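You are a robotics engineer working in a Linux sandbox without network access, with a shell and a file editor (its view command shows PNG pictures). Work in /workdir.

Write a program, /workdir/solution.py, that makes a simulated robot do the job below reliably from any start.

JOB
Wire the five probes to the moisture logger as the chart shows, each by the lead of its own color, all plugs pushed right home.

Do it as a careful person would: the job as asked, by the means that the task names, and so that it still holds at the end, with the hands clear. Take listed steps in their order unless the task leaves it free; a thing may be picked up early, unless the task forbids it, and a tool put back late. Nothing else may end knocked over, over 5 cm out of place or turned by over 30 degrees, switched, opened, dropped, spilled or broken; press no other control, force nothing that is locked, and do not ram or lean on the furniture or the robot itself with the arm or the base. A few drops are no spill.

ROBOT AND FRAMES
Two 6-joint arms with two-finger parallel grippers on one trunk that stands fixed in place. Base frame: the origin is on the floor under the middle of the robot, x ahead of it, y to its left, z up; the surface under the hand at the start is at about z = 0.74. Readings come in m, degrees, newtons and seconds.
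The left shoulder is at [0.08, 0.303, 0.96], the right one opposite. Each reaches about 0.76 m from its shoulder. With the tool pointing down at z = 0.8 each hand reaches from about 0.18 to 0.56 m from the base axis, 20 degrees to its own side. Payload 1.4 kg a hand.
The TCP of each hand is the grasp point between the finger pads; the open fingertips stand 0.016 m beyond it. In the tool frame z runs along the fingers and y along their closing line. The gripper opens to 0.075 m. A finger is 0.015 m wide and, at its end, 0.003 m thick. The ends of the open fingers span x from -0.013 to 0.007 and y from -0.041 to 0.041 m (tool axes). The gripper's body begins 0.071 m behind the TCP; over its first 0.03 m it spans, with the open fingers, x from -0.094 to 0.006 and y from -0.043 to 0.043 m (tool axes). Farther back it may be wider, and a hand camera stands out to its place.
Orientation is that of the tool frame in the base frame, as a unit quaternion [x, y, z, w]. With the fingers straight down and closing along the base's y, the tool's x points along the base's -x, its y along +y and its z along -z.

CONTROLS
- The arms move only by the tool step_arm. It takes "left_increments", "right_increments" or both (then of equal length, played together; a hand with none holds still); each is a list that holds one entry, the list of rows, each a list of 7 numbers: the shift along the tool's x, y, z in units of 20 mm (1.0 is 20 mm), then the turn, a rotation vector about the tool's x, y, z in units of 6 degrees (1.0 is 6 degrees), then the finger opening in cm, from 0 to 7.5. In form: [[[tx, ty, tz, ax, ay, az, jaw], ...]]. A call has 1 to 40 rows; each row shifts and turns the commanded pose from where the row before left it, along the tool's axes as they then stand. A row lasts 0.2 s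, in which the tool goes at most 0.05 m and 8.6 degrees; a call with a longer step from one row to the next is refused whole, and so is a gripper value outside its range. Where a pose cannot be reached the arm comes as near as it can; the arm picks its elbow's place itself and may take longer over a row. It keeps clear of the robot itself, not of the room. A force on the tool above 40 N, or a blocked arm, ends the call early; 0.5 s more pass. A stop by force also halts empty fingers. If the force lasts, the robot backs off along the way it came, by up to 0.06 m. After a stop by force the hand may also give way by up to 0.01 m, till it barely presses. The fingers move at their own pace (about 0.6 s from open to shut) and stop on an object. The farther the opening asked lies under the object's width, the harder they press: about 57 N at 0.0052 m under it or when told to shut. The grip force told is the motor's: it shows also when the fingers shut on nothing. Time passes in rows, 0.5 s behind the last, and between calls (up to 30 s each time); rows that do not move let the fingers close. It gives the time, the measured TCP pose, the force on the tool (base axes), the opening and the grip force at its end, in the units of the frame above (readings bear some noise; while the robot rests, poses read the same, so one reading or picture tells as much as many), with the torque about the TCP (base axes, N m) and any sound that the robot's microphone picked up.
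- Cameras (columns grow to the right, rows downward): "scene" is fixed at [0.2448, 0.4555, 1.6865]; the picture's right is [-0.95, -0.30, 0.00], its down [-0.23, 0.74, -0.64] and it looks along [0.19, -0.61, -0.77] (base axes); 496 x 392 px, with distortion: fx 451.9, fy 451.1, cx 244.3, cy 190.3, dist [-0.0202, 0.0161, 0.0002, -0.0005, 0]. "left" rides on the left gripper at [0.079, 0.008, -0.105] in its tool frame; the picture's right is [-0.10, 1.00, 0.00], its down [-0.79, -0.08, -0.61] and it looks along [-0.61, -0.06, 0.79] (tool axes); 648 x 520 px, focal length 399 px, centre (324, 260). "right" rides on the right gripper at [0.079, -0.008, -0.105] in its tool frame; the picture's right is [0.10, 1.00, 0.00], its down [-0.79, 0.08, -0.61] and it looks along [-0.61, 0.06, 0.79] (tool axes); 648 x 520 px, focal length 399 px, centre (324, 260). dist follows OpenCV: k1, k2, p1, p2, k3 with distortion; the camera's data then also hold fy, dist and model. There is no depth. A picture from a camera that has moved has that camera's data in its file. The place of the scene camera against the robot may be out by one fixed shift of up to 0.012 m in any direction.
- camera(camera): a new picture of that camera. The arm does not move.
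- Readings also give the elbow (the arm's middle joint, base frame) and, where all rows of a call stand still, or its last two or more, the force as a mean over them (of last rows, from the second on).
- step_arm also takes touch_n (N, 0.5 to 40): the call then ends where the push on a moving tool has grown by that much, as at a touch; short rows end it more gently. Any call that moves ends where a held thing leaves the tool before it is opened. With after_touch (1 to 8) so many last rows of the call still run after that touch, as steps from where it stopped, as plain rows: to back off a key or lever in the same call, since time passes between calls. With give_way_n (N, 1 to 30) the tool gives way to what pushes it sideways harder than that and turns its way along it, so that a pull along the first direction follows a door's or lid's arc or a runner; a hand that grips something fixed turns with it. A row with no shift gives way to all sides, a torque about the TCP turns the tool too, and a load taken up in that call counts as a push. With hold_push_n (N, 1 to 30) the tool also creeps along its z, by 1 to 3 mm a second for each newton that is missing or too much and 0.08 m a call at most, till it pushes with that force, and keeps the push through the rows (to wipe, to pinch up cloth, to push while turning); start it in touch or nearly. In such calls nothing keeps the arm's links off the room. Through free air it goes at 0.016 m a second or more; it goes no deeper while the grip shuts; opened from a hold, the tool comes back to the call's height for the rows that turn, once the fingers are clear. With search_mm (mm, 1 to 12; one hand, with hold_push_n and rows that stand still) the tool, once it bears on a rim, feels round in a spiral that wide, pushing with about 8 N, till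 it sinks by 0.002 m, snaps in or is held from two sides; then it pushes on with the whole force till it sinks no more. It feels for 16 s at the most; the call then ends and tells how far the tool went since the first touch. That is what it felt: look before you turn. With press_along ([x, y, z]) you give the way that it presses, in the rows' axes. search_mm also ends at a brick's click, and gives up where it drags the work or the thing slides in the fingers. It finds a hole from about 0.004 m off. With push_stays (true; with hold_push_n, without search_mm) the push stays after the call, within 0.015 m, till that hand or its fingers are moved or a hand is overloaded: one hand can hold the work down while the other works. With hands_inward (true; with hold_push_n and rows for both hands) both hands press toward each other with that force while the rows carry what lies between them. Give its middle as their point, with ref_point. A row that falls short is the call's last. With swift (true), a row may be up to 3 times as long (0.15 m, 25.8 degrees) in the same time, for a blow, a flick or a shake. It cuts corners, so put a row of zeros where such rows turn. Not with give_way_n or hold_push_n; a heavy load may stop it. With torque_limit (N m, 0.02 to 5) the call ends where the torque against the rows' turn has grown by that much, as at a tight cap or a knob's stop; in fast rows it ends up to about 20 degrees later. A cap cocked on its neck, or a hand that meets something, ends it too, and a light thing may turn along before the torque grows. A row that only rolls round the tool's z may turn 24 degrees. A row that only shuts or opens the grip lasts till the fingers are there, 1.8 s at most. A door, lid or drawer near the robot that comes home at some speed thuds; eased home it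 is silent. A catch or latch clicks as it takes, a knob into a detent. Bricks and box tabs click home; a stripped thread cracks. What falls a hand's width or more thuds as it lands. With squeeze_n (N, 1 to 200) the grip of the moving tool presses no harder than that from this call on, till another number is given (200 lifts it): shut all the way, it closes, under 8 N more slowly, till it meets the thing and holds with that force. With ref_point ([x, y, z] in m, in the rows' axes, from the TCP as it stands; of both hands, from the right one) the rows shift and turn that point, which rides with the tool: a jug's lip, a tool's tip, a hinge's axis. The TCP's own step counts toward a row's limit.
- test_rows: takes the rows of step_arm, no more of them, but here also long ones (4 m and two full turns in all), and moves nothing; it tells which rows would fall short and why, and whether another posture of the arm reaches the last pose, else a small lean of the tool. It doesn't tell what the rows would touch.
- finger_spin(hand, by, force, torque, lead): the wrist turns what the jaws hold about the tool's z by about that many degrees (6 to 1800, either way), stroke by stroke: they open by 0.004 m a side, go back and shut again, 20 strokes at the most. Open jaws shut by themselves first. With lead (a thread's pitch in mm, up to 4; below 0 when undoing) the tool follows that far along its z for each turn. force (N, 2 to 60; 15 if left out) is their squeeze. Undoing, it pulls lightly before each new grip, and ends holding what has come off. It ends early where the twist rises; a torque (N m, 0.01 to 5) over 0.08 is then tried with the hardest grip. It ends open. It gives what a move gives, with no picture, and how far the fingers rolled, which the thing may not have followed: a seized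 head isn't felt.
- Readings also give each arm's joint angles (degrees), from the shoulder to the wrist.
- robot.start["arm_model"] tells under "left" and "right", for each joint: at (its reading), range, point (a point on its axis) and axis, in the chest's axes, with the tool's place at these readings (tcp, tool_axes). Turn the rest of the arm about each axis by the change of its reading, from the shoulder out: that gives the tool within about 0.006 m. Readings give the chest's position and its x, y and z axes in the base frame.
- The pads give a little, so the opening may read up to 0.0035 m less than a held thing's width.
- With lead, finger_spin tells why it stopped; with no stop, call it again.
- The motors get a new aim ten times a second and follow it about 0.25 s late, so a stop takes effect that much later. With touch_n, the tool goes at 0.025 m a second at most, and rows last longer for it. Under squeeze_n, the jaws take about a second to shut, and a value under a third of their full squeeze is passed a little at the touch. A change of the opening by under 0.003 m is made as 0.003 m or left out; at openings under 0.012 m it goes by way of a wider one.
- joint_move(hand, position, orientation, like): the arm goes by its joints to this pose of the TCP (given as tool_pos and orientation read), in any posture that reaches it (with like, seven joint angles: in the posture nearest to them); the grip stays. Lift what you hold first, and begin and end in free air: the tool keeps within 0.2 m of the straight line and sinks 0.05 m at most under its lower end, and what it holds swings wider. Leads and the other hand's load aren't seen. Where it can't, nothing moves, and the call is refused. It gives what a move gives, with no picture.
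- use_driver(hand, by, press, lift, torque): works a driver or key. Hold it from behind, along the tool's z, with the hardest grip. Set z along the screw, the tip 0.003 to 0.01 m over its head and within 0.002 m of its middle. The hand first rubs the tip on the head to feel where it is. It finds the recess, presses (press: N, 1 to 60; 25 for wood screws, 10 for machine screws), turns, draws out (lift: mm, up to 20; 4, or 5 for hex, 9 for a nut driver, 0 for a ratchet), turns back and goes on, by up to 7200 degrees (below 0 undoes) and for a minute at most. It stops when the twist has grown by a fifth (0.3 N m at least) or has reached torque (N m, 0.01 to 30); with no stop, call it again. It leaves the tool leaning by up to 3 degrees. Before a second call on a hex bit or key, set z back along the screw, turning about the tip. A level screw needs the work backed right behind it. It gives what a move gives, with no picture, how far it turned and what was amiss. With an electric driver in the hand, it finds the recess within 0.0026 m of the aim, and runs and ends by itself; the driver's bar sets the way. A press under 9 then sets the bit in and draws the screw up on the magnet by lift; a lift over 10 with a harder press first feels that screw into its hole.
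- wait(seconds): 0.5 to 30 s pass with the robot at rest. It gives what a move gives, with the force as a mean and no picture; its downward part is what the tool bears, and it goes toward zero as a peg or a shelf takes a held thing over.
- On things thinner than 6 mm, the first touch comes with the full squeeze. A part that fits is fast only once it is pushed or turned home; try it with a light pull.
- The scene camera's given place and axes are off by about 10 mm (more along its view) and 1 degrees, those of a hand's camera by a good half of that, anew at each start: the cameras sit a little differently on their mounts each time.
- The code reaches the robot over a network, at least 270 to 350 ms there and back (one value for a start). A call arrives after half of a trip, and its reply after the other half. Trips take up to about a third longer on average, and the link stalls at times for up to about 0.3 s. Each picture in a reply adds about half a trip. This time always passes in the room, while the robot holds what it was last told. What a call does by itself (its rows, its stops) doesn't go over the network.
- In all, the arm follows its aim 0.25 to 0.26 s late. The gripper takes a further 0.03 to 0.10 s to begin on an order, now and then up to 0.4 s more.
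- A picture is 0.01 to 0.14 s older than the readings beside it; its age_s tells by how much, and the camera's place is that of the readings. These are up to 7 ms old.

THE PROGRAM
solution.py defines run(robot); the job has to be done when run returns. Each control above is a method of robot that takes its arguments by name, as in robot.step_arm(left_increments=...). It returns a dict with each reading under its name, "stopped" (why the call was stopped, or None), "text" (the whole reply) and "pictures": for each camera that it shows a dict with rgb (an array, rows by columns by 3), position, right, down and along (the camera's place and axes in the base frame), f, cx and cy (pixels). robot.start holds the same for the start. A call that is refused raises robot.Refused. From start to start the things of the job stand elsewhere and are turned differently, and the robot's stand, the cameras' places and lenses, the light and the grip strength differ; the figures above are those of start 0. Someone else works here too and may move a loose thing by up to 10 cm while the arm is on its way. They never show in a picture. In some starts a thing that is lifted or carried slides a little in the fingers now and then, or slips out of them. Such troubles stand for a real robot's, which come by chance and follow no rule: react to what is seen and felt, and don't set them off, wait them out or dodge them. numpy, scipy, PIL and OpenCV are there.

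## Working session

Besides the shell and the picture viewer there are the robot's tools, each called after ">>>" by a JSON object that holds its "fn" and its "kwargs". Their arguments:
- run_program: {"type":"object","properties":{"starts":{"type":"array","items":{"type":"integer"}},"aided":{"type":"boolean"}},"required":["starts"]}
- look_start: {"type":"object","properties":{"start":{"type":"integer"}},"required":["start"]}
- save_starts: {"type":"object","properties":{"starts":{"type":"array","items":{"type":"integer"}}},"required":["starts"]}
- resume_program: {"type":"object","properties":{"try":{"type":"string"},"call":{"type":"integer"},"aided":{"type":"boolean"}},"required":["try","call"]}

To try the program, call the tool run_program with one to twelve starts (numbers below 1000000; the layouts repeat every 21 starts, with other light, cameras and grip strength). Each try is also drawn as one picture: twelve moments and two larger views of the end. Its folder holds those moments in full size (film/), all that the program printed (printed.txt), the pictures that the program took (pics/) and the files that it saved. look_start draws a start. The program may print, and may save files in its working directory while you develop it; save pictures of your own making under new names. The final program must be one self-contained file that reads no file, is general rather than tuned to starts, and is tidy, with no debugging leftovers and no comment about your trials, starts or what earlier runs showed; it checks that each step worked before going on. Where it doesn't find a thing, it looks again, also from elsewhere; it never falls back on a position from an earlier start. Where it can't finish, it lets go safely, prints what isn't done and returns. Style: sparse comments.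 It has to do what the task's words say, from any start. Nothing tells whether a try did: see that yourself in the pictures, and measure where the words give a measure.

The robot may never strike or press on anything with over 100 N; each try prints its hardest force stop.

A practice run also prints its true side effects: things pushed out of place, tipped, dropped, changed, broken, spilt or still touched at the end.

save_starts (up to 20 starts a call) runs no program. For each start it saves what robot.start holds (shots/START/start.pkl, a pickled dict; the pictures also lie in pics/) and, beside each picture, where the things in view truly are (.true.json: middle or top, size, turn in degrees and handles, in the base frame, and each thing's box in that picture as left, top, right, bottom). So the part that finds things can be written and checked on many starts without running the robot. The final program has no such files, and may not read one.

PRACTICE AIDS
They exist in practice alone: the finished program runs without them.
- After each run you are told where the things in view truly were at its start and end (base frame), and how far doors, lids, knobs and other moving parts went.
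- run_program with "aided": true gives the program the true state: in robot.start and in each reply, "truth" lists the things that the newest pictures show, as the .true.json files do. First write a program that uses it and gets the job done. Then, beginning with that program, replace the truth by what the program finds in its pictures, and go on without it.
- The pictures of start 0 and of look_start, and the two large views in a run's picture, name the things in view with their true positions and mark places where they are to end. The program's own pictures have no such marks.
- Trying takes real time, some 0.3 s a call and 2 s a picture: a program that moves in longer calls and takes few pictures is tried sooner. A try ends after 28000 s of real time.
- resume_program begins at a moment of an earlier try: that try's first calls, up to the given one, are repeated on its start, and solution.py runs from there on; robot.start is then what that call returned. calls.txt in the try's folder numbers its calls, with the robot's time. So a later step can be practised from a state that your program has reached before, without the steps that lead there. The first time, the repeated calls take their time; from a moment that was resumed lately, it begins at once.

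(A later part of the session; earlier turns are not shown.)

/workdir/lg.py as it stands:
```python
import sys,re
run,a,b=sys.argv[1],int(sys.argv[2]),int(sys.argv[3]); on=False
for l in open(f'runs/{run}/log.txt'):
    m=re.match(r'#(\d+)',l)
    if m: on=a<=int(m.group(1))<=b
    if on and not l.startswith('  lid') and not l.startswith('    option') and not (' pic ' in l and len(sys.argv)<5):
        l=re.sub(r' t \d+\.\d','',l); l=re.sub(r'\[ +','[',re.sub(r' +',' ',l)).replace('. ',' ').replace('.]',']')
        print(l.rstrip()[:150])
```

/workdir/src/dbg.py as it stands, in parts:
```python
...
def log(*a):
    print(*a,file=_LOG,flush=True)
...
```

View /workdir/v/a.png

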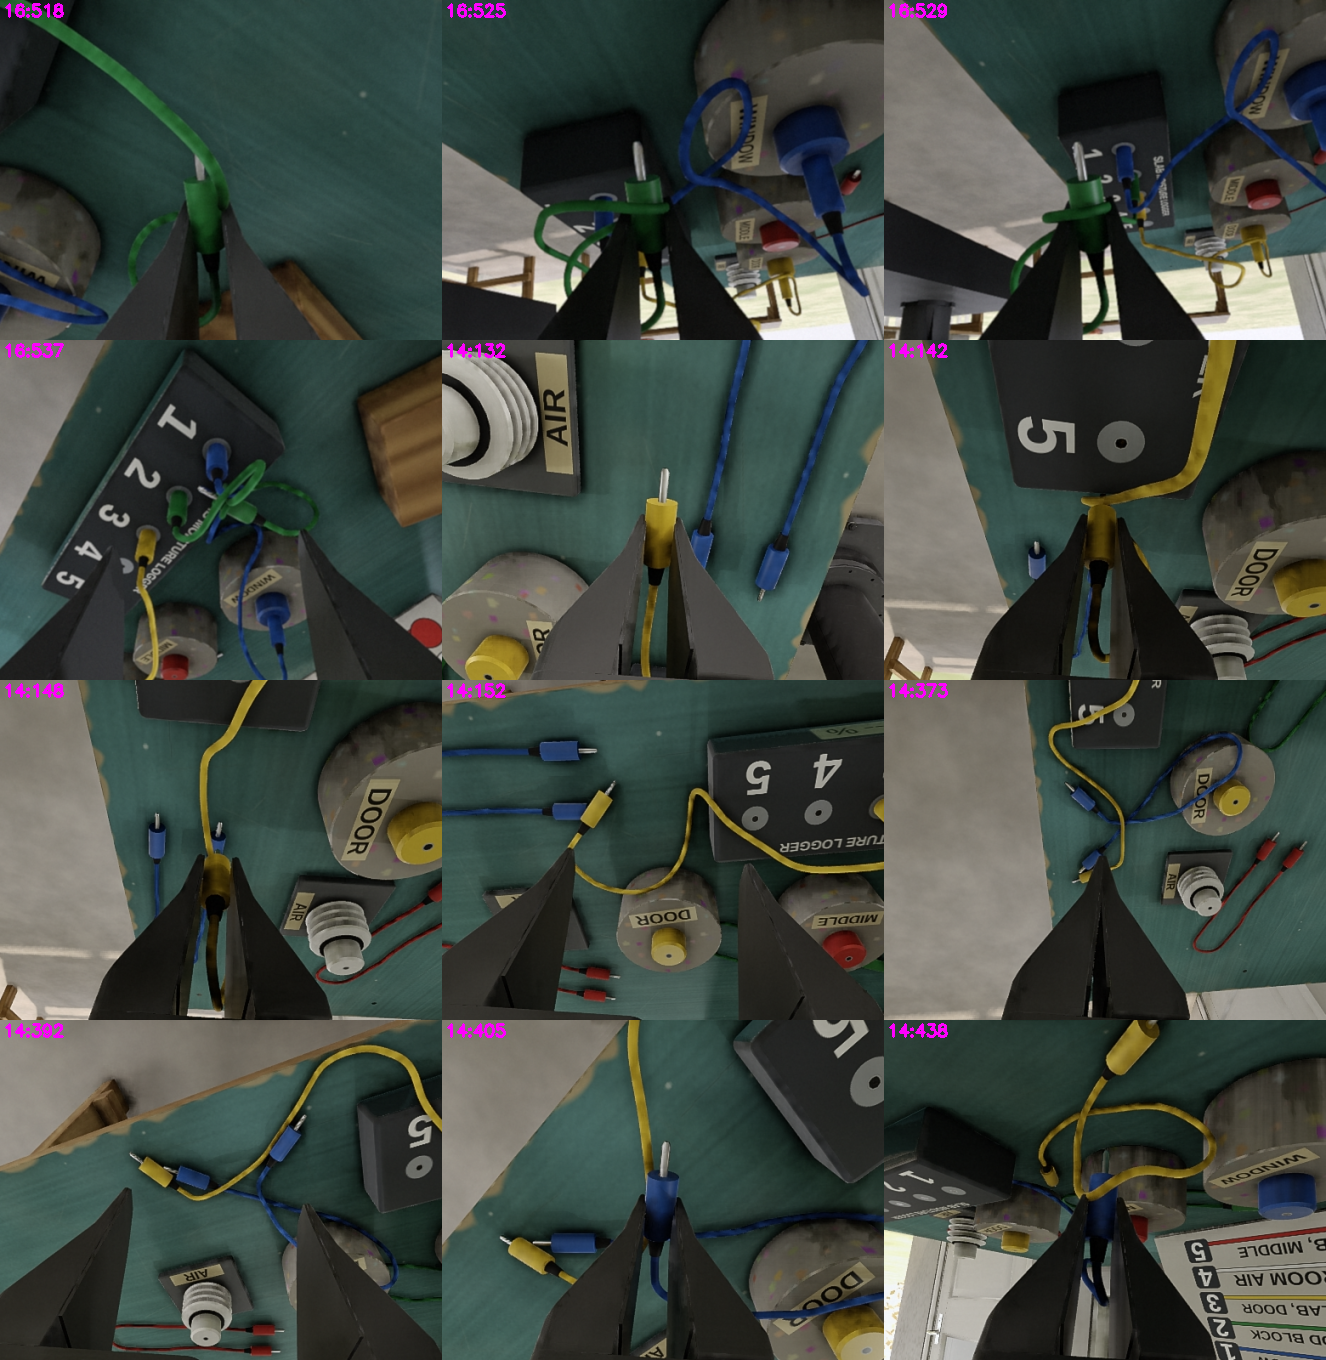

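```bash
cd /workdir; python3 lg.py 022_start12 618 668 | grep -v "^ push"| cut -c1-125; cat > ps.py <<'E'
import glob,re,sys
for d in sorted(glob.glob('runs/'+sys.argv[1]+'*')):
    out=[];a=None
    for l in open(d+'/log.txt'):
        if l.startswith('  held'): a=l.split()[4]; tr=l.split('TRUE')[-1].strip().split('/')[-1]
        if l.startswith('plan '): end=l.split()[1][0]+l.split()[2][:2]
        if l.startswith('  push '): last=l.split()[1:4]
        if l.startswith('  pushed'): out.append(f"{end}{float(a):.0f}/{tr}:{','.join(last)}{'' if 'True' in l else 'X'}")
    print(d[-7:],' '.join(out))
E
python3 ps.py 022
```

```text
#618 right p [541.4 97.8 859.1] lag [0.1 -1 0.6 -0.3 0 -0.1] F [-7 -5.7 -2.7] open 11.8 51.9 elbow 26.7 26.4
 steer [14.1 -1.6]
#619 right p [536.1 94.7 854.6] lag [-0 -0.2 -0.1 0.5 -0.4 -0 ] F [-1.7 -1.2 -0.2] open 11.8 51.9 elbow 26.6 26.3
 steer [-1.4 1.3]
#620 right p [536.3 93.8 850 ] lag [-0 -0.1 -0.9 -0.2 0.4 0 ] F [2.6 1.9 0.3] open 11.8 51.7 elbow 27.1 27.0
 steer [-0.3 -1.4]
#621 right p [539 97 862.2] lag [-0 -0.2 2.4 -1.1 -0.6 -0.1] F [0.8 0.8 1.3] open 11.8 51.9 elbow 25.0 24.4
 steer [5.7 1.1]
#622 right p [538.9 95.3 870.6] lag [-0 0.3 1.1 -0.4 0.3 0 ] F [-6.3 -6.2 -0.5] open 11.8 52.0 elbow 24.1 23.1
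#623 right p [536.9 94.4 849.4] lag [-0.1 1.3 -0.7 0.7 0.1 0 ] F [3.9 2.3 1.6] open 11.8 52.1 elbow 23.4 23.7
 offset 624 [-2.9 -0.6] score 0.78 shift [0.3 2.8] tip [-4.8 -2.9 3 ] true [0.549, 0.095, 0.835] tilt 5 yaw 29.0
#625 right p [534.6 93.3 838 ] lag [-0 5.6 3.2 8.6 1.2 -0.4] F [2.5 3.6 13.1] open 11.8 52.3 elbow 24.1 24.3
 pressed -11.4
 offset 626 [-12.5 0.1] score 0.24 shift [-7.6 -4.6] tip [-7.6 -4.4 -8.4] true [0.55, 0.096, 0.829] tilt 5 yaw 29.0
#627 right p [536.1 94.6 843.1] lag [-0 9.8 2 12.3 1.3 -0.7] F [-8.2 -5.7 -1.3] open 11.8 52.3 elbow 26.8 27.1 ['stopped in r
#629 right p [534.1 93.8 840.6] lag [-0 10.5 3.7 14 1.3 -0.9] F [-7.6 -5.2 0.3] open 11.8 52.1 elbow 33.5 33.2 ['stopped in r
#631 right p [533.4 92.6 840.2] lag [-0 11.6 4.3 15.9 1.3 -0.8] F [-9 -7.3 -0.5] open 11.8 51.8 elbow 34.9 34.8 ['stopped in 
#633 right p [533.1 92.7 839 ] lag [0 12.8 5.1 18 1.6 -1 ] F [-5.4 -4.2 3 ] open 11.8 52.1 elbow 35.3 35.6 ['stopped in row 8
#635 right p [533.9 91.8 834.2] lag [-0.3 14.5 -2.4 21.3 1.7 -0.9] F [-3.2 -2.2 -0.2] open 11.8 52.3 elbow 21.0 21.2 ['stoppe
#637 right p [529.7 94.5 838.4] lag [-0.5 9.9 4.8 14.1 0.8 0.3] F [-4.5 -3.9 2.6] open 11.8 51.6 elbow 50.2 50.0 ['stopped in
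#639 right p [531.1 94 837.8] lag [-0.7 11.6 4.7 18.2 -0.6 1 ] F [-8.8 -6.9 -0.7] open 11.9 51.7 elbow 34.2 34.1 ['stopped in
#641 right p [528 96.7 837.1] lag [-0 12 5.2 16.6 2.1 -1.6] F [-6.9 -5.9 0 ] open 11.8 51.9 elbow 38.3 38.0 ['stopped in row 
#643 right p [528.5 93.7 821.8] lag [-0.3 9.5 5 20.4 -0.7 0.4] F [0.1 0.3 0.6] open 11.8 52.0 elbow 12.1 13.8 ['stopped in ro
#645 right p [528.5 93.7 835.8] lag [-0.6 9 6.5 13.6 -0.3 0.1] F [-2.3 -2.6 1.6] open 11.8 51.9 elbow 57.8 57.7 ['stopped in 
#647 right p [530.9 92.6 835.2] lag [-1.1 12.2 3.2 20.6 -1.5 2 ] F [-6.7 -5.3 0.9] open 12.0 51.5 elbow 33.6 34.1 ['stopped i
#649 right p [527.5 97.6 836.1] lag [0.5 10 4.8 15.4 4.2 -2.6] F [-5.6 -6.4 1.2] open 12.0 52.2 elbow 39.6 39.4 ['stopped in 
#651 right p [528.7 93.4 834.9] lag [0 14 6 20.1 -1.7 -0.1] F [-11.5 -10.9 -0.4] open 11.9 51.9 elbow 41.3 41.1 ['stopped in 
#653 right p [526.9 91.3 828.7] lag [0.1 16.1 5.2 24 -1.7 0.2] F [-1 -2.3 3.2] open 11.9 52.5 elbow 43.4 43.5 ['stopped in ro
#655 right p [526.9 91.6 830.4] lag [-0 17.4 7.7 26 -1.8 0.2] F [-9.5 -8.1 1.1] open 11.9 52.1 elbow 44.5 44.5 ['stopped in r
#657 right p [531.1 93.9 837.7] lag [0 -0 0.1 -0.1 0 0 ] F [-0.4 -0.2 0.1] open 11.9 52.9 elbow 43.0 42.4
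#658 right p [521.2 84.6 842.9] lag [0.1 -0.6 -1.8 -1.4 0.1 0 ] F [-13.8 -11.5 -6 ] open 11.8 52.0 elbow 36.5 36.4
 held 659 green alpha 27.5 [-0.9 -0.6] score 6.0 TRUE 27/36
#660 right p [490.3 58.8 847.4] lag [0.1 -2.7 -1 -0.6 0.1 -0.1] F [10.8 8.9 -4 ] open 11.8 51.5 elbow 55.5 55.5
 held 661 green alpha 28.0 [-0.9 -0.1] score 6.3 TRUE 20/36
#662 right p [461 36.8 850.3] lag [0 -3.6 -0.1 -0.2 0.9 -0.1] F [9.5 7.7 -5.5] open 11.8 51.7 elbow 67.7 67.5
 held 663 green alpha 27.0 [-0.9 -0.4] score 6.7 TRUE 16/35
FAILED green probe
put down 7.9 (array([393.2, -37 , 740 ]), array([-39.3, -91.9]))
#664 right p [419.9 14.2 852.2] lag [-0 2.6 0.3 -2.3 -0.3 -0.3] F [-8.9 -8.2 4.8] open 11.8 52.3 elbow 30.4 30.4
#665 right p [416.2 8.3 851.1] lag [-1.1 4.8 3.5 -3.1 0.8 -1.3] F [2 5.8 17.5] open 11.8 51.7 elbow 54.2 54.1
#666 right p [415.2 11.9 847.5] lag [-1.1 8.8 3.9 -4.7 0.9 -1.2] F [-5 -2.1 26.3] open 11.9 51.7 elbow 55.3 55.4
#667 right p [415.6 12.5 819.5] lag [-1 6 2.6 -1.7 1.2 -0.9] F [0.5 -0.2 -2 ] open 23.9 0.6 elbow 56.8 56.6 ['stopped in row 
start10 ypo22/20:24,-3,0 ypr32/36:16,0,0 bpo21/22:22,0,0 bpr18/16:19,0,0 gpo18/18:19,0,0 gpr46/51:36,0,0X rpo15/16:16,0,0 rpr23/23:19,0,0
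start11 ypo21/21:19,0,0 ypr21/22:22,0,0 bpo17/22:24,-3,0 bpr26/27:24,-3,0 gpo24/30:24,-3,0 gpr38/42:24,-6,0 rpo20/22:24,0,3 rpr13/14:25,0,0
start12 ypo22/29:24,3,0 ypr24/24:22,0,0 bpo18/18:22,0,0 gpo30/28:24,-3,0 gpr38/39:36,0,0X
start13 ypo22/22:24,-3,0 ypr18/19:16,0,0 bpo24/24:19,0,0 bpr20/24:16,0,0 gpo22/21:24,-3,0 gpr39/46:24,-6,0 rpo34/35:24,-3,0 rpr23/24:22,0,0 wpo21/23:24,-3,0 wpr18/18:16,0,0
start14 ypo24/24:19,0,0 ypr18/26:36,0,0X bpo30/32:16,0,0 bpr34/34:24,-3,0 rpo20/20:16,0,0 rpr28/38:24,3,0 wpo19/19:22,0,0 wpr27/28:16,0,0
start15 ypo19/20:24,-3,0 ypr24/24:22,0,0 bpo22/23:24,-3,0 bpr19/19:16,0,0 gpo34/36:24,-3,0 gpr23/22:24,-3,0 rpo14/16:24,-3,0 rpr30/34:16,0,0 wpo28/31:24,-3,0 wpr34/34:24,-3,0
start16 ypo21/21:24,-3,0 ypr38/37:24,-3,0 bpo23/24:24,-3,0 bpr42/46:24,-3,0 gpo22/24:24,-3,0 wpo23/22:16,0,0
start17 ypo20/20:24,-3,0 ypr21/24:19,0,0 bpo14/15:24,-3,0 bpr22/24:24,-3,0 gpo24/22:24,0,-3 gpr27/30:19,0,0 rpo20/20:24,-3,0 rpr24/25:24,-3,0 wpo17/16:25,0,0 wpr16/17:16,0,0
_start5 ypo23/22:19,0,0 ypr12/14:25,0,0 bpo19/19:24,-3,0 gpo21/24:24,-3,0 gpr30/36:24,-3,0 rpo16/18:16,0,0
_start9 ypo26/26:19,0,0 ypr20/24:22,0,0 bpo24/24:25,0,0 bpr26/27:24,-3,0 gpo23/22:16,0,0 gpr27/26:16,0,0 rpo8/7:24,-3,0 rpr16/18:19,0,0
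```

```bash
cd /workdir && cp -r src old/src_022 2>/dev/null; wc -l src/*.py && cat src/core.py src/dbg.py src/view.py src/arm.py
```

```text
   186 src/arm.py
   248 src/bench.py
   160 src/core.py
    67 src/dbg.py
    36 src/e20.py
    41 src/e21.py
   561 src/job.py
    89 src/motion0.py
   298 src/plan.py
   322 src/see.py
   129 src/view.py
  2137 total
import collections
import functools
import itertools

import cv2
import numpy as np
from scipy.optimize import least_squares
from scipy.sparse.csgraph import dijkstra, minimum_spanning_tree
from scipy.spatial import KDTree
from scipy.spatial.transform import Rotation as Rot

UP = np.array([0.0, 0.0, 1.0])
JOINTS = [0, 1, 3, 4, 5, 6]
LAG_RISING = np.radians([0.24, 1.07, 0.72, 0.64, 0.66, 0.53])
LAG_FALLING = np.radians([-0.28, -1.06, -1.1, -0.68, -0.66, -0.58])
BACKLASH = np.radians([0.2, 0, 0, 0, 0, 0])
STIFFNESS = np.array([80.0, 80, 80, 10, 10, 10])
# A finger in sections along the tool's z: z, x of its sloping flank, thickness.
FINGER = [(0.016, -0.004, 0.003), (0.0, -0.016, 0.006), (-0.03, -0.042, 0.016), (-0.054, -0.094, 0.028)]
FINGERTIPS = np.array([[0.0024, -0.0411, 0.016], [0.0024, 0.0411, 0.016]])

TABLE, PORT_Z, PROBE_TOP, SOCKET_Z = 0.74, 0.7853, 0.79, 0.81
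PORT_PITCH, PORT_RADIUS, PORT_SETBACK, SOCKET_RADIUS = 0.0454, 0.0095, 0.004, 0.014
PLUG_RADIUS, PLUG_HALF, PIN_RADIUS, PIN_LENGTH = 0.0065, 0.0142, 0.002, 0.014
MAP_CORNER, MAP_SIZE, MAP_CELL = np.array([0.1, -1.1]), (230, 550), 0.004
CORD_RADIUS, CORD_LENGTH, LEAD_LENGTH, LANE_STEP = 0.002, 0.426, 0.53, 0.025
PINCH, LEVER, HOVER, TRAVEL_Z, HOIST_Z = np.array([-0.001, 0.0, 0.0095]), 0.033, 0.06, 0.89, 1.39
COLOURS = ("blue", "green", "yellow", "white", "red")
ENDS = ("port", "probe")

Lay = collections.namedtuple("Lay", "cost poses roll line", defaults=[None] * 3)
Grasp = collections.namedtuple("Grasp", "cost arm centre axis radius tilt opening angles which", defaults=[None] * 8)


def unit(v):
    v = np.asarray(v, float)
    return v / max(np.linalg.norm(v), 1e-12)


def norm(v):
    return float(np.linalg.norm(v))


def turn(v):
    return cv2.Rodrigues(np.asarray(v, float))[0]


def turn_of(R):
    return Rot.from_matrix(R).as_rotvec()


def heading(deg):
    return np.array([np.cos(np.radians(deg)), np.sin(np.radians(deg)), 0.0])


def frame(z, x):
    """Axes with the given z and with x as near to the given one as can be."""
    z = unit(z)
    x = unit(x - np.dot(x, z) * z)
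    return np.column_stack([x, np.cross(z, x), z])


def wrap(angle):
    return (angle + np.pi) % (2 * np.pi) - np.pi


def flat(v):
    return np.asarray(v, float) * [1, 1, 0]


def at_height(p, z):
    return flat(p) + UP * z


def lengths(v):
    return np.linalg.norm(v, axis=-1)


def other(end):
    return ENDS[end == ENDS[0]]


def shortfall(value, wanted):
    return np.maximum(wanted - value, 0)


def distances(points, others):
    return KDTree(np.vstack([*others, [9, 9, 9]])).query(points)[0]


def circle(radius, count=36):
    angle = np.linspace(0, 2 * np.pi, count, endpoint=False)
    return radius * np.column_stack([np.cos(angle), np.sin(angle), 0 * angle])


def turns(axis, angles):
    return Rot.from_rotvec(np.multiply.outer(np.atleast_1d(angles), axis)).as_matrix()


class Kinematics:
    """A base yaw, three parallel pitch joints, a wrist yaw and a roll."""

    def __init__(self, start, side):
        model = start["arm_model"][side]
        chest = np.array(start["chest position"])
        self.at = np.radians(model["at"])[JOINTS]
        self.range = np.radians(model["range"])[JOINTS]
        self.point = np.array(model["point"])[JOINTS] + chest
        self.axis = np.array([unit(model["axis"][k]) for k in JOINTS])
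        self.tcp = np.array(model["tcp"]) + chest
        self.axes = Rot.from_matrix(np.array(model["tool_axes"]).T).as_matrix()
        wrist = self.point[5] + self.axis[5] * np.dot(self.point[4] - self.point[5], self.axis[5])
        self.wrist = self.axes.T @ (wrist - self.tcp)
        outward = np.cross(self.axis[1], UP)
        self.bearing = np.arctan2(outward[1], outward[0])
        chain = np.vstack([self.point[1:4], wrist]) - self.point[0]
        chain = chain @ outward - 1j * chain[:, 2]
        self.shoulder, self.links = chain[0], np.diff(chain)
        self.range[2] = self.at[2] - np.angle(self.links[1] / self.links[0]) + 0.35, self.range[2, 1] - 0.17
        self.range[4] += 0.2, -0.2
        self.pitch = np.arctan2(-self.axes[2, 2], self.axes[:, 2] @ outward)
        self.yaw = np.arcsin(self.axes[:, 2] @ self.axis[1])
        self.yaw_sign = np.sign(np.cross(self.axis[4], self.axes[:, 2]) @ self.axis[1])

    def forward(self, q):
        """The tool's position and axes, and a point on each joint's axis."""
        R, t = np.eye(3), np.zeros(3)
        points = np.empty((6, 3))
        for i, d in enumerate(q - self.at):
            points[i] = R @ self.point[i] + t
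            R = R @ turn(self.axis[i] * d)
            t = points[i] - R @ self.point[i]
        return R @ self.tcp + t, R @ self.axes, points

    def inverse(self, p, R):
        """Joint angles for one pose or many; the elbow is straight where the arm is too short."""
        single = np.ndim(R) == 2 and np.ndim(p) == 1
        R = np.reshape(R, (-1, 3, 3))
        w = p + R @ self.wrist - self.point[0]
        R = np.broadcast_to(R, (len(w), 3, 3))
        z = R[:, :, 2]
        bearing = np.arctan2(w[:, 1], w[:, 0])
        c, s = np.cos(bearing), np.sin(bearing)
        pitch = wrap(np.arctan2(-z[:, 2], z[:, 0] * c + z[:, 1] * s) - self.pitch)
        upper, fore, last = self.links
        span = np.hypot(w[:, 0], w[:, 1]) - 1j * w[:, 2] - self.shoulder - last * np.exp(1j * pitch)
        cosine = (abs(span) ** 2 - abs(upper) ** 2 - abs(fore) ** 2) / (2 * abs(upper * fore))
        elbow = np.arccos(np.clip(cosine, -1, 1)) - np.angle(fore / upper)
        lift = np.angle(span / (upper + fore * np.exp(1j * elbow)))
        yaw = (np.arcsin(np.clip(z[:, 1] * c - z[:, 0] * s, -1, 1)) - self.yaw) * self.yaw_sign
        swivel = wrap(bearing - self.bearing)
        rest = (turns(UP, swivel) @ turns(self.axis[1], pitch) @ turns(self.axis[4], yaw)).transpose(0, 2, 1)
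        roll = Rot.from_matrix(rest @ R @ self.axes.T).as_rotvec() @ self.axis[5]
        q = np.column_stack([swivel * self.axis[0, 2], lift, elbow, pitch - lift - elbow, yaw, roll])
        q = wrap(q + self.at)
        return q[0] if single else q

    def margin(self, q):
        """Degrees to the nearest joint stop; a straight elbow and a sideways wrist count as stops."""
        return np.degrees(np.minimum(q - self.range[:, 0], self.range[:, 1] - q)).min(axis=-1)


import os, pickle, time
np.set_printoptions(precision=1,suppress=True,linewidth=250)
_LOG=open('log.txt','w') if not globals().get('OFFLINE') else None
_N=[0,0]
PARAM=eval(open('/workdir/param').read().strip() or '{}') if not globals().get('OFFLINE') else {}
RESUME=PARAM.get('resume')
VIEWS=[]
TRUTH={}
def log(*a):
    print(*a,file=_LOG,flush=True)
class Spy:
    def __init__(s,robot): s.r=robot; s.start=robot.start; s.Refused=robot.Refused
    def __getattr__(s,name):
        def f(**k):
            _N[0]+=1
            if _N[0]>PARAM.get('limit',1500): raise SystemError('limit')
            r=getattr(s.r,name)(**k)
            if name=='step_arm': _N[1]=_N[0]
            if name=='camera' and k['camera']!='scene':
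                s.last=r; TRUTH['now']=r.get('truth',[]); TRUTH['pic']=r['pictures'][k['camera']]
            return r
        return f
def trace(x,reply=None):
    if reply is None:
        x.n=_N[0]; x.truth=TRUTH.get('now'); x.picture=TRUTH.get('pic')
        VIEWS.append(dict(n=x.n,side=x.arm.side,opening=x.opening,errors=x.arm.errors.copy(),truth=x.truth,q=x.q,held=x.held,picture={k:v for k,v in x.picture.items() if k!='rgb'}))
        log(f'#{_N[0]} pic',x.arm.side,'p',x.p*1000)
    else:
        extra=[l for l in reply['text'].split('\n') if not any(w in l[:24] for w in ('t:','_tool_pos','_orientation','_ft_','_opening','_finger','_joint','_elbow','chest','_mean','joints allow','stops so')) or l.startswith('stopped')]
        log(f'#{_N[0]}',x.side,'t',reply['t'],'p',1000*x.pose()[0],'lag',np.degrees(x.kin.inverse(*x.aim)-x.q),'F',np.array(reply[x.side+'_ft_force']),'open',round(x.opening*1000,1),reply[x.side+'_finger_force'],'elbow',reply[x.side+'_joint angles'][3],round(np.degrees(x.q[2]),1),extra or '')
def dump(job):
    pickle.dump(dict(views=VIEWS,start={k:v for k,v in job.robot.start.items()},errors={a.side:a.errors for a in job.arms},mounts={a.side:a.mount for a in job.arms},bench={k:v for k,v in job.bench.__dict__.items()}),open('state.pkl','wb'))
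def true_plugs(view,colour):
    out=[]
    for t in view.truth or []:
        if t['name']==colour+' probe plug': out.append(t)
    return out
def true_held(view,colour):
    T=true_plugs(view,colour)
    if not T: return ''
    t=min(T,key=lambda t:norm(np.array(t['centre'])-view.p))
    return f"true {t['centre']} tilt {t['tilt']} yaw {t['yaw']}"
def checkpoint(job):
    log('CHECKPOINT',_N[1])
    pickle.dump(dict(start=dict(job.robot.start),n=_N[1],busy=job.busy and job.busy.side,bench=job.bench.__dict__,arms=[{k:v for k,v in a.__dict__.items() if k not in ('robot','kin')} for a in job.arms]),open(f'ck{_N[1]}.pkl','wb'))
def restore(robot):
    S=pickle.load(open(RESUME,'rb')); spy=Spy(robot); spy.start=S['start']; job=Job(spy); _N[0]=_N[1]=S['n']
    job.bench.__dict__.update(S['bench'])
    for a,d in zip(job.arms,S['arms']):
        a.__dict__.update(d)
        if a.side==S['busy']: job.busy=a
    return job
def true_alpha(view,colour):
    T=true_plugs(view,colour)
    if not T: return ''
    t=min(T,key=lambda t:norm(np.array(t['centre'])-view.p))
    A=np.arange(-30,130,0.5); ax=np.column_stack([np.sin(np.radians(A)),0*A,np.cos(np.radians(A))])
    tilt=np.degrees(np.arccos(-(ax@view.R.T)[:,2])); tilt=np.minimum(tilt,180-tilt); e=abs(tilt-t['tilt'])
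    k=[i for i in range(1,len(A)-1) if e[i]<=e[i-1] and e[i]<e[i+1] and e[i]<3]
    return 'TRUE '+'/'.join('%.0f'%A[i] for i in k)
def true_all(view,colour,job):
    T=view.truth or []
    lg=[t for t in T if 'logger' in t['name']]
    if lg and view.arm is job.nearest(job.bench.ports()[2]): TRUTH['off']=flat(job.bench.boxes()[0][0]-lg[0]['centre'])
    return 'TRUE '+' '.join(str((np.array(t['centre'])+TRUTH.get('off',0))*1000)+str(t['tilt']) for t in true_plugs(view,colour))


class View:
    """A picture of a hand camera, placed by that arm's calibration."""

    def __init__(self, picture, arm):
        self.arm, self.q, self.opening, self.held = arm, arm.q + arm.slack, arm.opening, arm.held
        self.rgb = np.ascontiguousarray(picture["rgb"][..., :3])
        self.focal, self.centre = float(picture["f"]), np.array([picture["cx"], picture["cy"]], float)
        self.size = np.array(self.rgb.shape[1::-1])
        self.tone = np.log(cv2.GaussianBlur(self.rgb.astype(np.float32), (0, 0), 0.7) + 8)
        self.warm, self.cool = self.tone[..., 0] - self.tone[..., 1], self.tone[..., 2] - self.tone[..., 1]
        self.bright = self.tone.max(axis=2)
        self.table = (self.warm < -0.17) & (self.cool > -0.3) & (self.cool < 0.12)
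        self.level = np.median(self.bright[self.table]) if self.table.any() else 4.5
        self.place()

    def place(self):
        self.p, self.R = self.arm.pose(self.q)
        self.origin, self.axes = self.arm.eye(self.p, self.R)
        hidden = np.zeros(self.rgb.shape[:2], np.uint8)
        parts = [[(x, y, z) for x in (0.007, -0.094) for y in (-0.09, 0.09) for z in (-0.054, -0.1)]]
        for sign in (-1, 1):
            cuts = [[(x, sign * (self.opening / 2 + y), z) for x in (0.007, flank) for y in (0, thick + 0.002)]
                    for z, flank, thick in FINGER]
            parts += [a + b for a, b in zip(cuts, cuts[1:])]
        if self.held is not None:
            tip, axis = self.held[:2]
            ring = circle(1.0, 12) @ frame(axis, np.array([0.0, 1, 0])).T
            for radius, ends in ((PIN_RADIUS, (0, PIN_LENGTH)), (PLUG_RADIUS, (PIN_LENGTH, 0.06))):
                parts.append(np.vstack([tip - end * axis + radius * ring for end in ends]))
        for part in parts:
            cv2.fillConvexPoly(hidden, cv2.convexHull(np.int32(self.project(self.p + np.array(part) @ self.R.T))), 1)
        self.free = cv2.dilate(hidden, np.ones((5, 5), np.uint8)) == 0

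    def project(self, points):
        c = (points - self.origin) @ self.axes
        return c[..., :2] / np.maximum(c[..., 2:], 1e-3) * self.focal + self.centre

    def rays(self, uv):
        return (np.asarray(uv, float) - self.centre) / self.focal @ self.axes[:, :2].T + self.axes[:, 2]

    def on_plane(self, uv, z):
        d = self.rays(uv)
        return self.origin + d * (z - self.origin[2]) / np.minimum(d[..., 2:], -1e-3)

    def inside(self, uv, margin=0):
        return np.all((uv >= margin) & (uv < self.size - 1 - margin), axis=-1)

    def shows(self, points):
        uv = self.project(points)
        return self.inside(uv, 2) & (sample(self.free, uv) > 0.5)

    def shade(self, colour):
        """An image that is above zero where the picture has that colour."""
        warm, cool = self.warm, self.cool
        if colour == "white":
            terms = [0.2 - abs(warm), 0.2 - abs(cool + 0.04), self.bright - self.level - 0.2]
        else:
            terms = {"blue": [cool - 0.25], "green": [-cool - 0.3, -warm - 0.25], "red": [warm - 0.45, cool + 0.45],
                     "yellow": [-cool - 0.42, warm + 0.2, 0.27 - warm],
                     "wood": [warm - 0.15, -cool - 0.15]}[colour]
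        return np.min(terms, axis=0)

    def tint(self, colour):
        """An image that goes evenly from 0 on the table to about 1 on a lead of that colour."""
        if colour == "white":
            return 0.8 * (self.bright - self.level) + 1.2 * (self.warm + 0.37)
        if colour == "red":
            return (self.warm + 0.37) / 1.4
        return (self.cool + 0.06) / {"blue": 0.65, "green": -0.55, "yellow": -0.8}[colour]

    def from_above(self, z, cell=0.001):
        """Points of a level grid under the camera, and where each lies in the picture."""
        half = 1.25 * max(self.origin[2] - z, 0.02)
        steps = np.arange(-half, half, cell)
        points = np.dstack(np.meshgrid(steps, steps, [0.0], indexing="ij")) + at_height(self.origin, z)
        return points, self.project(points)


def camera_axes(picture):
    return Rot.from_matrix(np.column_stack([picture[k] for k in ("right", "down", "along")])).as_matrix()


def sample(image, uv):
    places = np.clip(uv, -9, 9999).astype(np.float32).reshape(-1, 2)
    grid = np.resize(places, (max(-(-len(places) // 1000), 1), 1000, 2))
    out = cv2.remap(np.float32(image), grid, None, cv2.INTER_LINEAR, borderMode=cv2.BORDER_REPLICATE)
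    return out.reshape((-1,) + image.shape[2:])[:len(places)].reshape(np.shape(uv)[:-1] + image.shape[2:])


def peaks(score, least, size):
    score = np.float32(score)
    return np.nonzero((score > least) & (score == cv2.dilate(score, np.ones((size, size), np.uint8))))


def hoop(*radii):
    n = max(radii)
    kernel = np.zeros((2 * n + 1, 2 * n + 1), np.uint8)
    for radius in radii:
        kernel[tuple(np.rint(circle(radius, 24)[:, :2].T + n).astype(int))] = 1
    return kernel


def fit_outline(view, image, outline, x, spread, reaches=(6, 3, 2), least=0.1):
    """Move a model until its outline lies on edges of the image.

    outline(x) gives points of the outline and points just outside them, where the image is lower;
    spread is how far each of the model's numbers may be off. Returns x and which points lie on an edge.
    """
    x = first = np.array(x, float)
    for reach in reaches:
        uv, outer = (view.project(points) for points in outline(x))
        normal = (outer - uv) / np.maximum(lengths(outer - uv), 1e-9)[:, None]
        steps = np.arange(-reach - 1, reach + 1.01, 0.5)
        profile = sample(image, uv[:, None] + steps[:, None] * normal[:, None])
        drop = profile[:, :-4] - profile[:, 4:]
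        weight = np.maximum(drop - 0.7 * drop.max(axis=1, keepdims=True), 0) ** 2 + 1e-12
        weight *= np.abs(np.arange(drop.shape[1]) - drop.argmax(axis=1)[:, None]) <= 3
        shift = weight @ steps[2:-2] / weight.sum(axis=1)
        seen = (drop.max(axis=1) > least) & view.inside(uv, 3)
        edge = np.sum(uv * normal, axis=1) + shift

        def misses(y):
            return np.sum(view.project(outline(y)[0]) * normal, axis=1) - edge

        x = least_squares(lambda y: np.r_[misses(y)[seen], (y - first) / spread], x, x_scale=spread,
                          loss="cauchy", f_scale=max(0.6, reach / 4), max_nfev=12).x
    return x, seen & (np.abs(misses(x)) < 1.0)


class Arm:
    """One arm. Its poses are true ones: the readings as corrected by the calibration."""

    def __init__(self, robot, side):
        self.robot, self.side = robot, side
        self.sign = 1 if side == "left" else -1
        self.kin = Kinematics(robot.start, side)
        self.base = flat(self.kin.point[0])
        self.errors, self.slack, self.snapped = np.zeros(15), np.zeros(6), False
        self.read(robot.start)
        self.aim = self.told
        self.jaw, self.mount, self.held, self.tether = 7.5, None, None, None

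    def read(self, reply):
        side = self.side
        self.told = np.array(reply[side + "_tool_pos"]), Rot.from_quat(reply[side + "_orientation"]).as_matrix()
        self.q = self.kin.inverse(*self.told)
        self.flipped = np.radians(reply[side + "_joint angles"][3]) < self.kin.range[2, 0] - 0.35
        self.opening = reply[side + "_opening"]
        self.snapped = self.snapped or "snap" in reply["text"]

    def pose(self, q=None):
        p, R, _ = self.kin.forward((self.q + self.slack if q is None else q) + self.errors[:6])
        return p + self.errors[12:], R

    def eye(self, p, R):
        return p + R @ (self.mount[0] + self.errors[6:9]), R @ turn(self.errors[9:12]) @ self.mount[1]

    def joints(self, p, R):
        return self.kin.inverse(p - self.errors[12:], R) - self.errors[:6]

    def margin(self, p, R):
        return self.kin.margin(self.joints(p, R))

    def upright(self, p, toward, lean=0.0):
        """Fingers down, the camera to one side, then leant so that the fingers point away from the base."""
        return turn(np.cross(unit(flat(p) - self.base), UP) * np.radians(lean)) @ frame(-UP, toward)

    def look(self):
        picture = self.robot.camera(camera=self.side)["pictures"][self.side]
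        if self.mount is None:
            p, R = self.told
            self.mount = R.T @ (picture["position"] - p), R.T @ camera_axes(picture)
        view = View(picture, self)
        trace(view)
        return view

    def play(self, track, rest=2, **options):
        """Command a row of joint angles, as finely as the rows ask. False if the arm was stopped."""
        poses, last = [], self.kin.inverse(*self.aim)
        for q in track:
            probe = [self.kin.forward(last + (q - last) * u)[:2] for u in np.linspace(0, 1, 9)]
            need = max(max(norm(b[0] - a[0]) / 0.036, np.degrees(norm(turn_of(a[1].T @ b[1]))) / 7)
                       for a, b in zip(probe, probe[1:]))
            count = max(int(np.ceil(8 * need)), 1)
            poses += [self.kin.forward(last + (q - last) * k / count)[:2] for k in range(1, count + 1)]
            last = q
        poses += (poses[-1:] or [self.aim]) * rest
        for k in range(0, len(poses), 40):
            rows = []
            for p, R in poses[k:k + 40]:
                shift, spin = self.aim[1].T @ (p - self.aim[0]), np.degrees(turn_of(self.aim[1].T @ R))
                rows.append([float(v) for v in (*shift / 0.02, *spin / 6, self.jaw)])
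                self.aim = p, R
            reply = self.robot.step_arm(**{self.side + "_increments": [rows]}, **options)
            self.read(reply)
            trace(self, reply)
            lag = self.kin.inverse(*self.aim) - self.q
            self.slack = np.where(abs(lag) > np.radians(0.15), -BACKLASH * np.sign(lag), self.slack)
            if reply["stopped"] or "out of reach" in reply["text"] or self.flipped:
                self.settle()
                return False
        return True

    def settle(self):
        """Make the commanded pose known again, with the elbow up, after a call that ended early."""
        q = np.clip(self.q, *self.kin.range.T)
        p, R = self.aim = self.kin.forward(q)[:2]
        try:
            self.read(self.robot.joint_move(hand=self.side, position=p.tolist(), like=np.insert(np.degrees(q), 2, 0).tolist(),
                                            orientation=Rot.from_matrix(R).as_quat().tolist()))
        except self.robot.Refused as refusal:
            log('! refused', refusal)
            self.aim = self.told

    def leading(self, track):
        """The aims that bring the joints, which lag by their friction, along a track."""
        aims, q, aim = [], self.q + self.slack, self.kin.inverse(*self.aim)
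        for target in track:
            moves = np.abs(target - q) > np.radians(0.08)
            aim = np.where(moves, target + np.where(target > q, LAG_RISING + BACKLASH, LAG_FALLING - BACKLASH), aim)
            q = np.where(moves, target, q)
            aims.append(aim)
        return aims

    def line(self, start, end, step):
        (p0, R0), (p1, R1) = start, end
        spin = turn_of(R0.T @ R1)
        count = int(np.ceil(max(norm(p1 - p0) / step, np.degrees(norm(spin)) / 6, 1)))
        return [(p0 + (p1 - p0) * k / count, R0 @ turn(spin * k / count)) for k in range(1, count + 1)]

    def follow(self, poses, rest=2):
        track = [self.joints(*pose) for pose in poses]
        return self.play(self.leading([q for q in track if self.kin.margin(q) > -3]), rest)

    def move(self, p, R=None, step=0.025, rest=2):
        now = self.pose()
        return self.follow(self.line(now, (p, now[1] if R is None else R), step), rest)

    def travel(self, p, R):
        """Go up, across above all that stands on the table, and down; higher where a held lead would hang slack."""
        def raised(p, R):
            rise = max(TRAVEL_Z - hand_at(p, R, self.opening)[:, 2].min(), 0)
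            lifts = [rise]
            if self.tether is not None:
                taut = self.tether[2] + np.sqrt(max(0.3 ** 2 - norm(flat(p - self.tether)) ** 2, 0))
                lifts = np.linspace(max(min(taut, 1.06) - p[2], rise), rise, 4)
            inward = unit(self.base - flat(p))
            places = np.array([p + lift * UP + k * rise * inward for k in np.arange(0, 1.01, 0.1) for lift in lifts])
            return places[np.minimum(self.margin(places, R), 2).argmax()], R

        now = self.pose()
        first, last = raised(*now), raised(p, R)
        track = np.linspace(self.joints(*first), self.joints(*last), 40)
        if self.kin.margin(track[-1]) < -3:
            return False
        count = np.degrees(np.abs(track[-1] - track[0]) * [1.5, 1.5, 1.5, 1, 1, 1]).max() / 6
        across = [raised(*self.pose(q)) for q in np.linspace(track[0], track[-1], int(count) + 2)[1:]]
        return self.follow(self.line(now, first, 0.03) + across + self.line(last, (p, R), 0.025))

    def inch(self, step, rows=1):
        """Turn joints by small angles against their friction; the others get an aim that leaves them where they are."""
        lag = np.where(step > 0, LAG_RISING, LAG_FALLING)
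        lead = (self.kin.inverse(*self.aim) - self.q) / lag
        lead = lag * np.where(lead > 0.4, np.minimum(lead, 2), 0.9)
        aim = np.where(abs(step) > 0.001, step + lead + BACKLASH * np.sign(step) + self.slack, (LAG_RISING + LAG_FALLING) / 2)
        return self.play([self.q + aim - step * rest for rest in np.linspace(0, 1, rows)[::-1]])

    def tip(self, pose=None):
        """The tip of the held plug, or else of the fingers."""
        p, R = pose or self.pose()
        return p + R @ (FINGERTIPS.mean(axis=0) if self.held is None else self.held[0])

    def jacobian(self):
        p, R, points = self.kin.forward(self.q)
        axes = np.array([turn_of(self.kin.forward(self.q + 1e-3 * step)[1] @ R.T) for step in np.eye(6)]) / 1e-3
        return np.cross(axes, self.tip((p, R)) - points).T

    def rise(self, height):
        """Move the tip up or down by the shoulder alone, along an arc that friction cannot bend."""
        z = self.tip()[2]
        self.inch(np.eye(6)[1] * height / self.jacobian()[2, 1])
        return self.tip()[2] - z

    def touch_down(self, z, known):
        """Lower the held tip onto a surface at about that height, or at just that height if it is known."""
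        self.rise(z - 0.003 - self.tip()[2])
        for _ in range(6):
            if (known and self.tip()[2] < z + 0.0006) or self.rise(-0.004) > -0.002:
                break

    def steer(self, target):
        """Move the held tip by the wrist alone onto the shoulder's arc through the target."""
        for _ in range(4):
            step, jacobian = np.zeros(6), self.jacobian()
            step[3:5] = np.linalg.solve(jacobian[:, [1, 3, 4]], target - self.tip())[1:]
            log('  steer', np.degrees(step[3:5] * 10))
            if norm(jacobian @ step) < 0.0004:
                break
            self.inch(np.clip(step, -0.04, 0.04), 4)

    def press(self, force, rows=1, q=None):
        """Aim the joints so far beyond where they stand that the held tip bears with this force."""
        spring = force @ self.jacobian() / STIFFNESS
        q = self.q if q is None else q
        aim = q + spring + np.clip(2 * spring + 10 * (q - self.q), LAG_FALLING, LAG_RISING)
        return self.play(np.linspace(self.kin.inverse(*self.aim), aim, rows + 1)[1:], 1)

    def grip(self, jaw, rest=1, **options):
        self.jaw = jaw
        return self.play([], rest, **options)

    def holds(self, radius):
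        return abs(self.opening - 2 * radius + 0.001) < 0.0022
```

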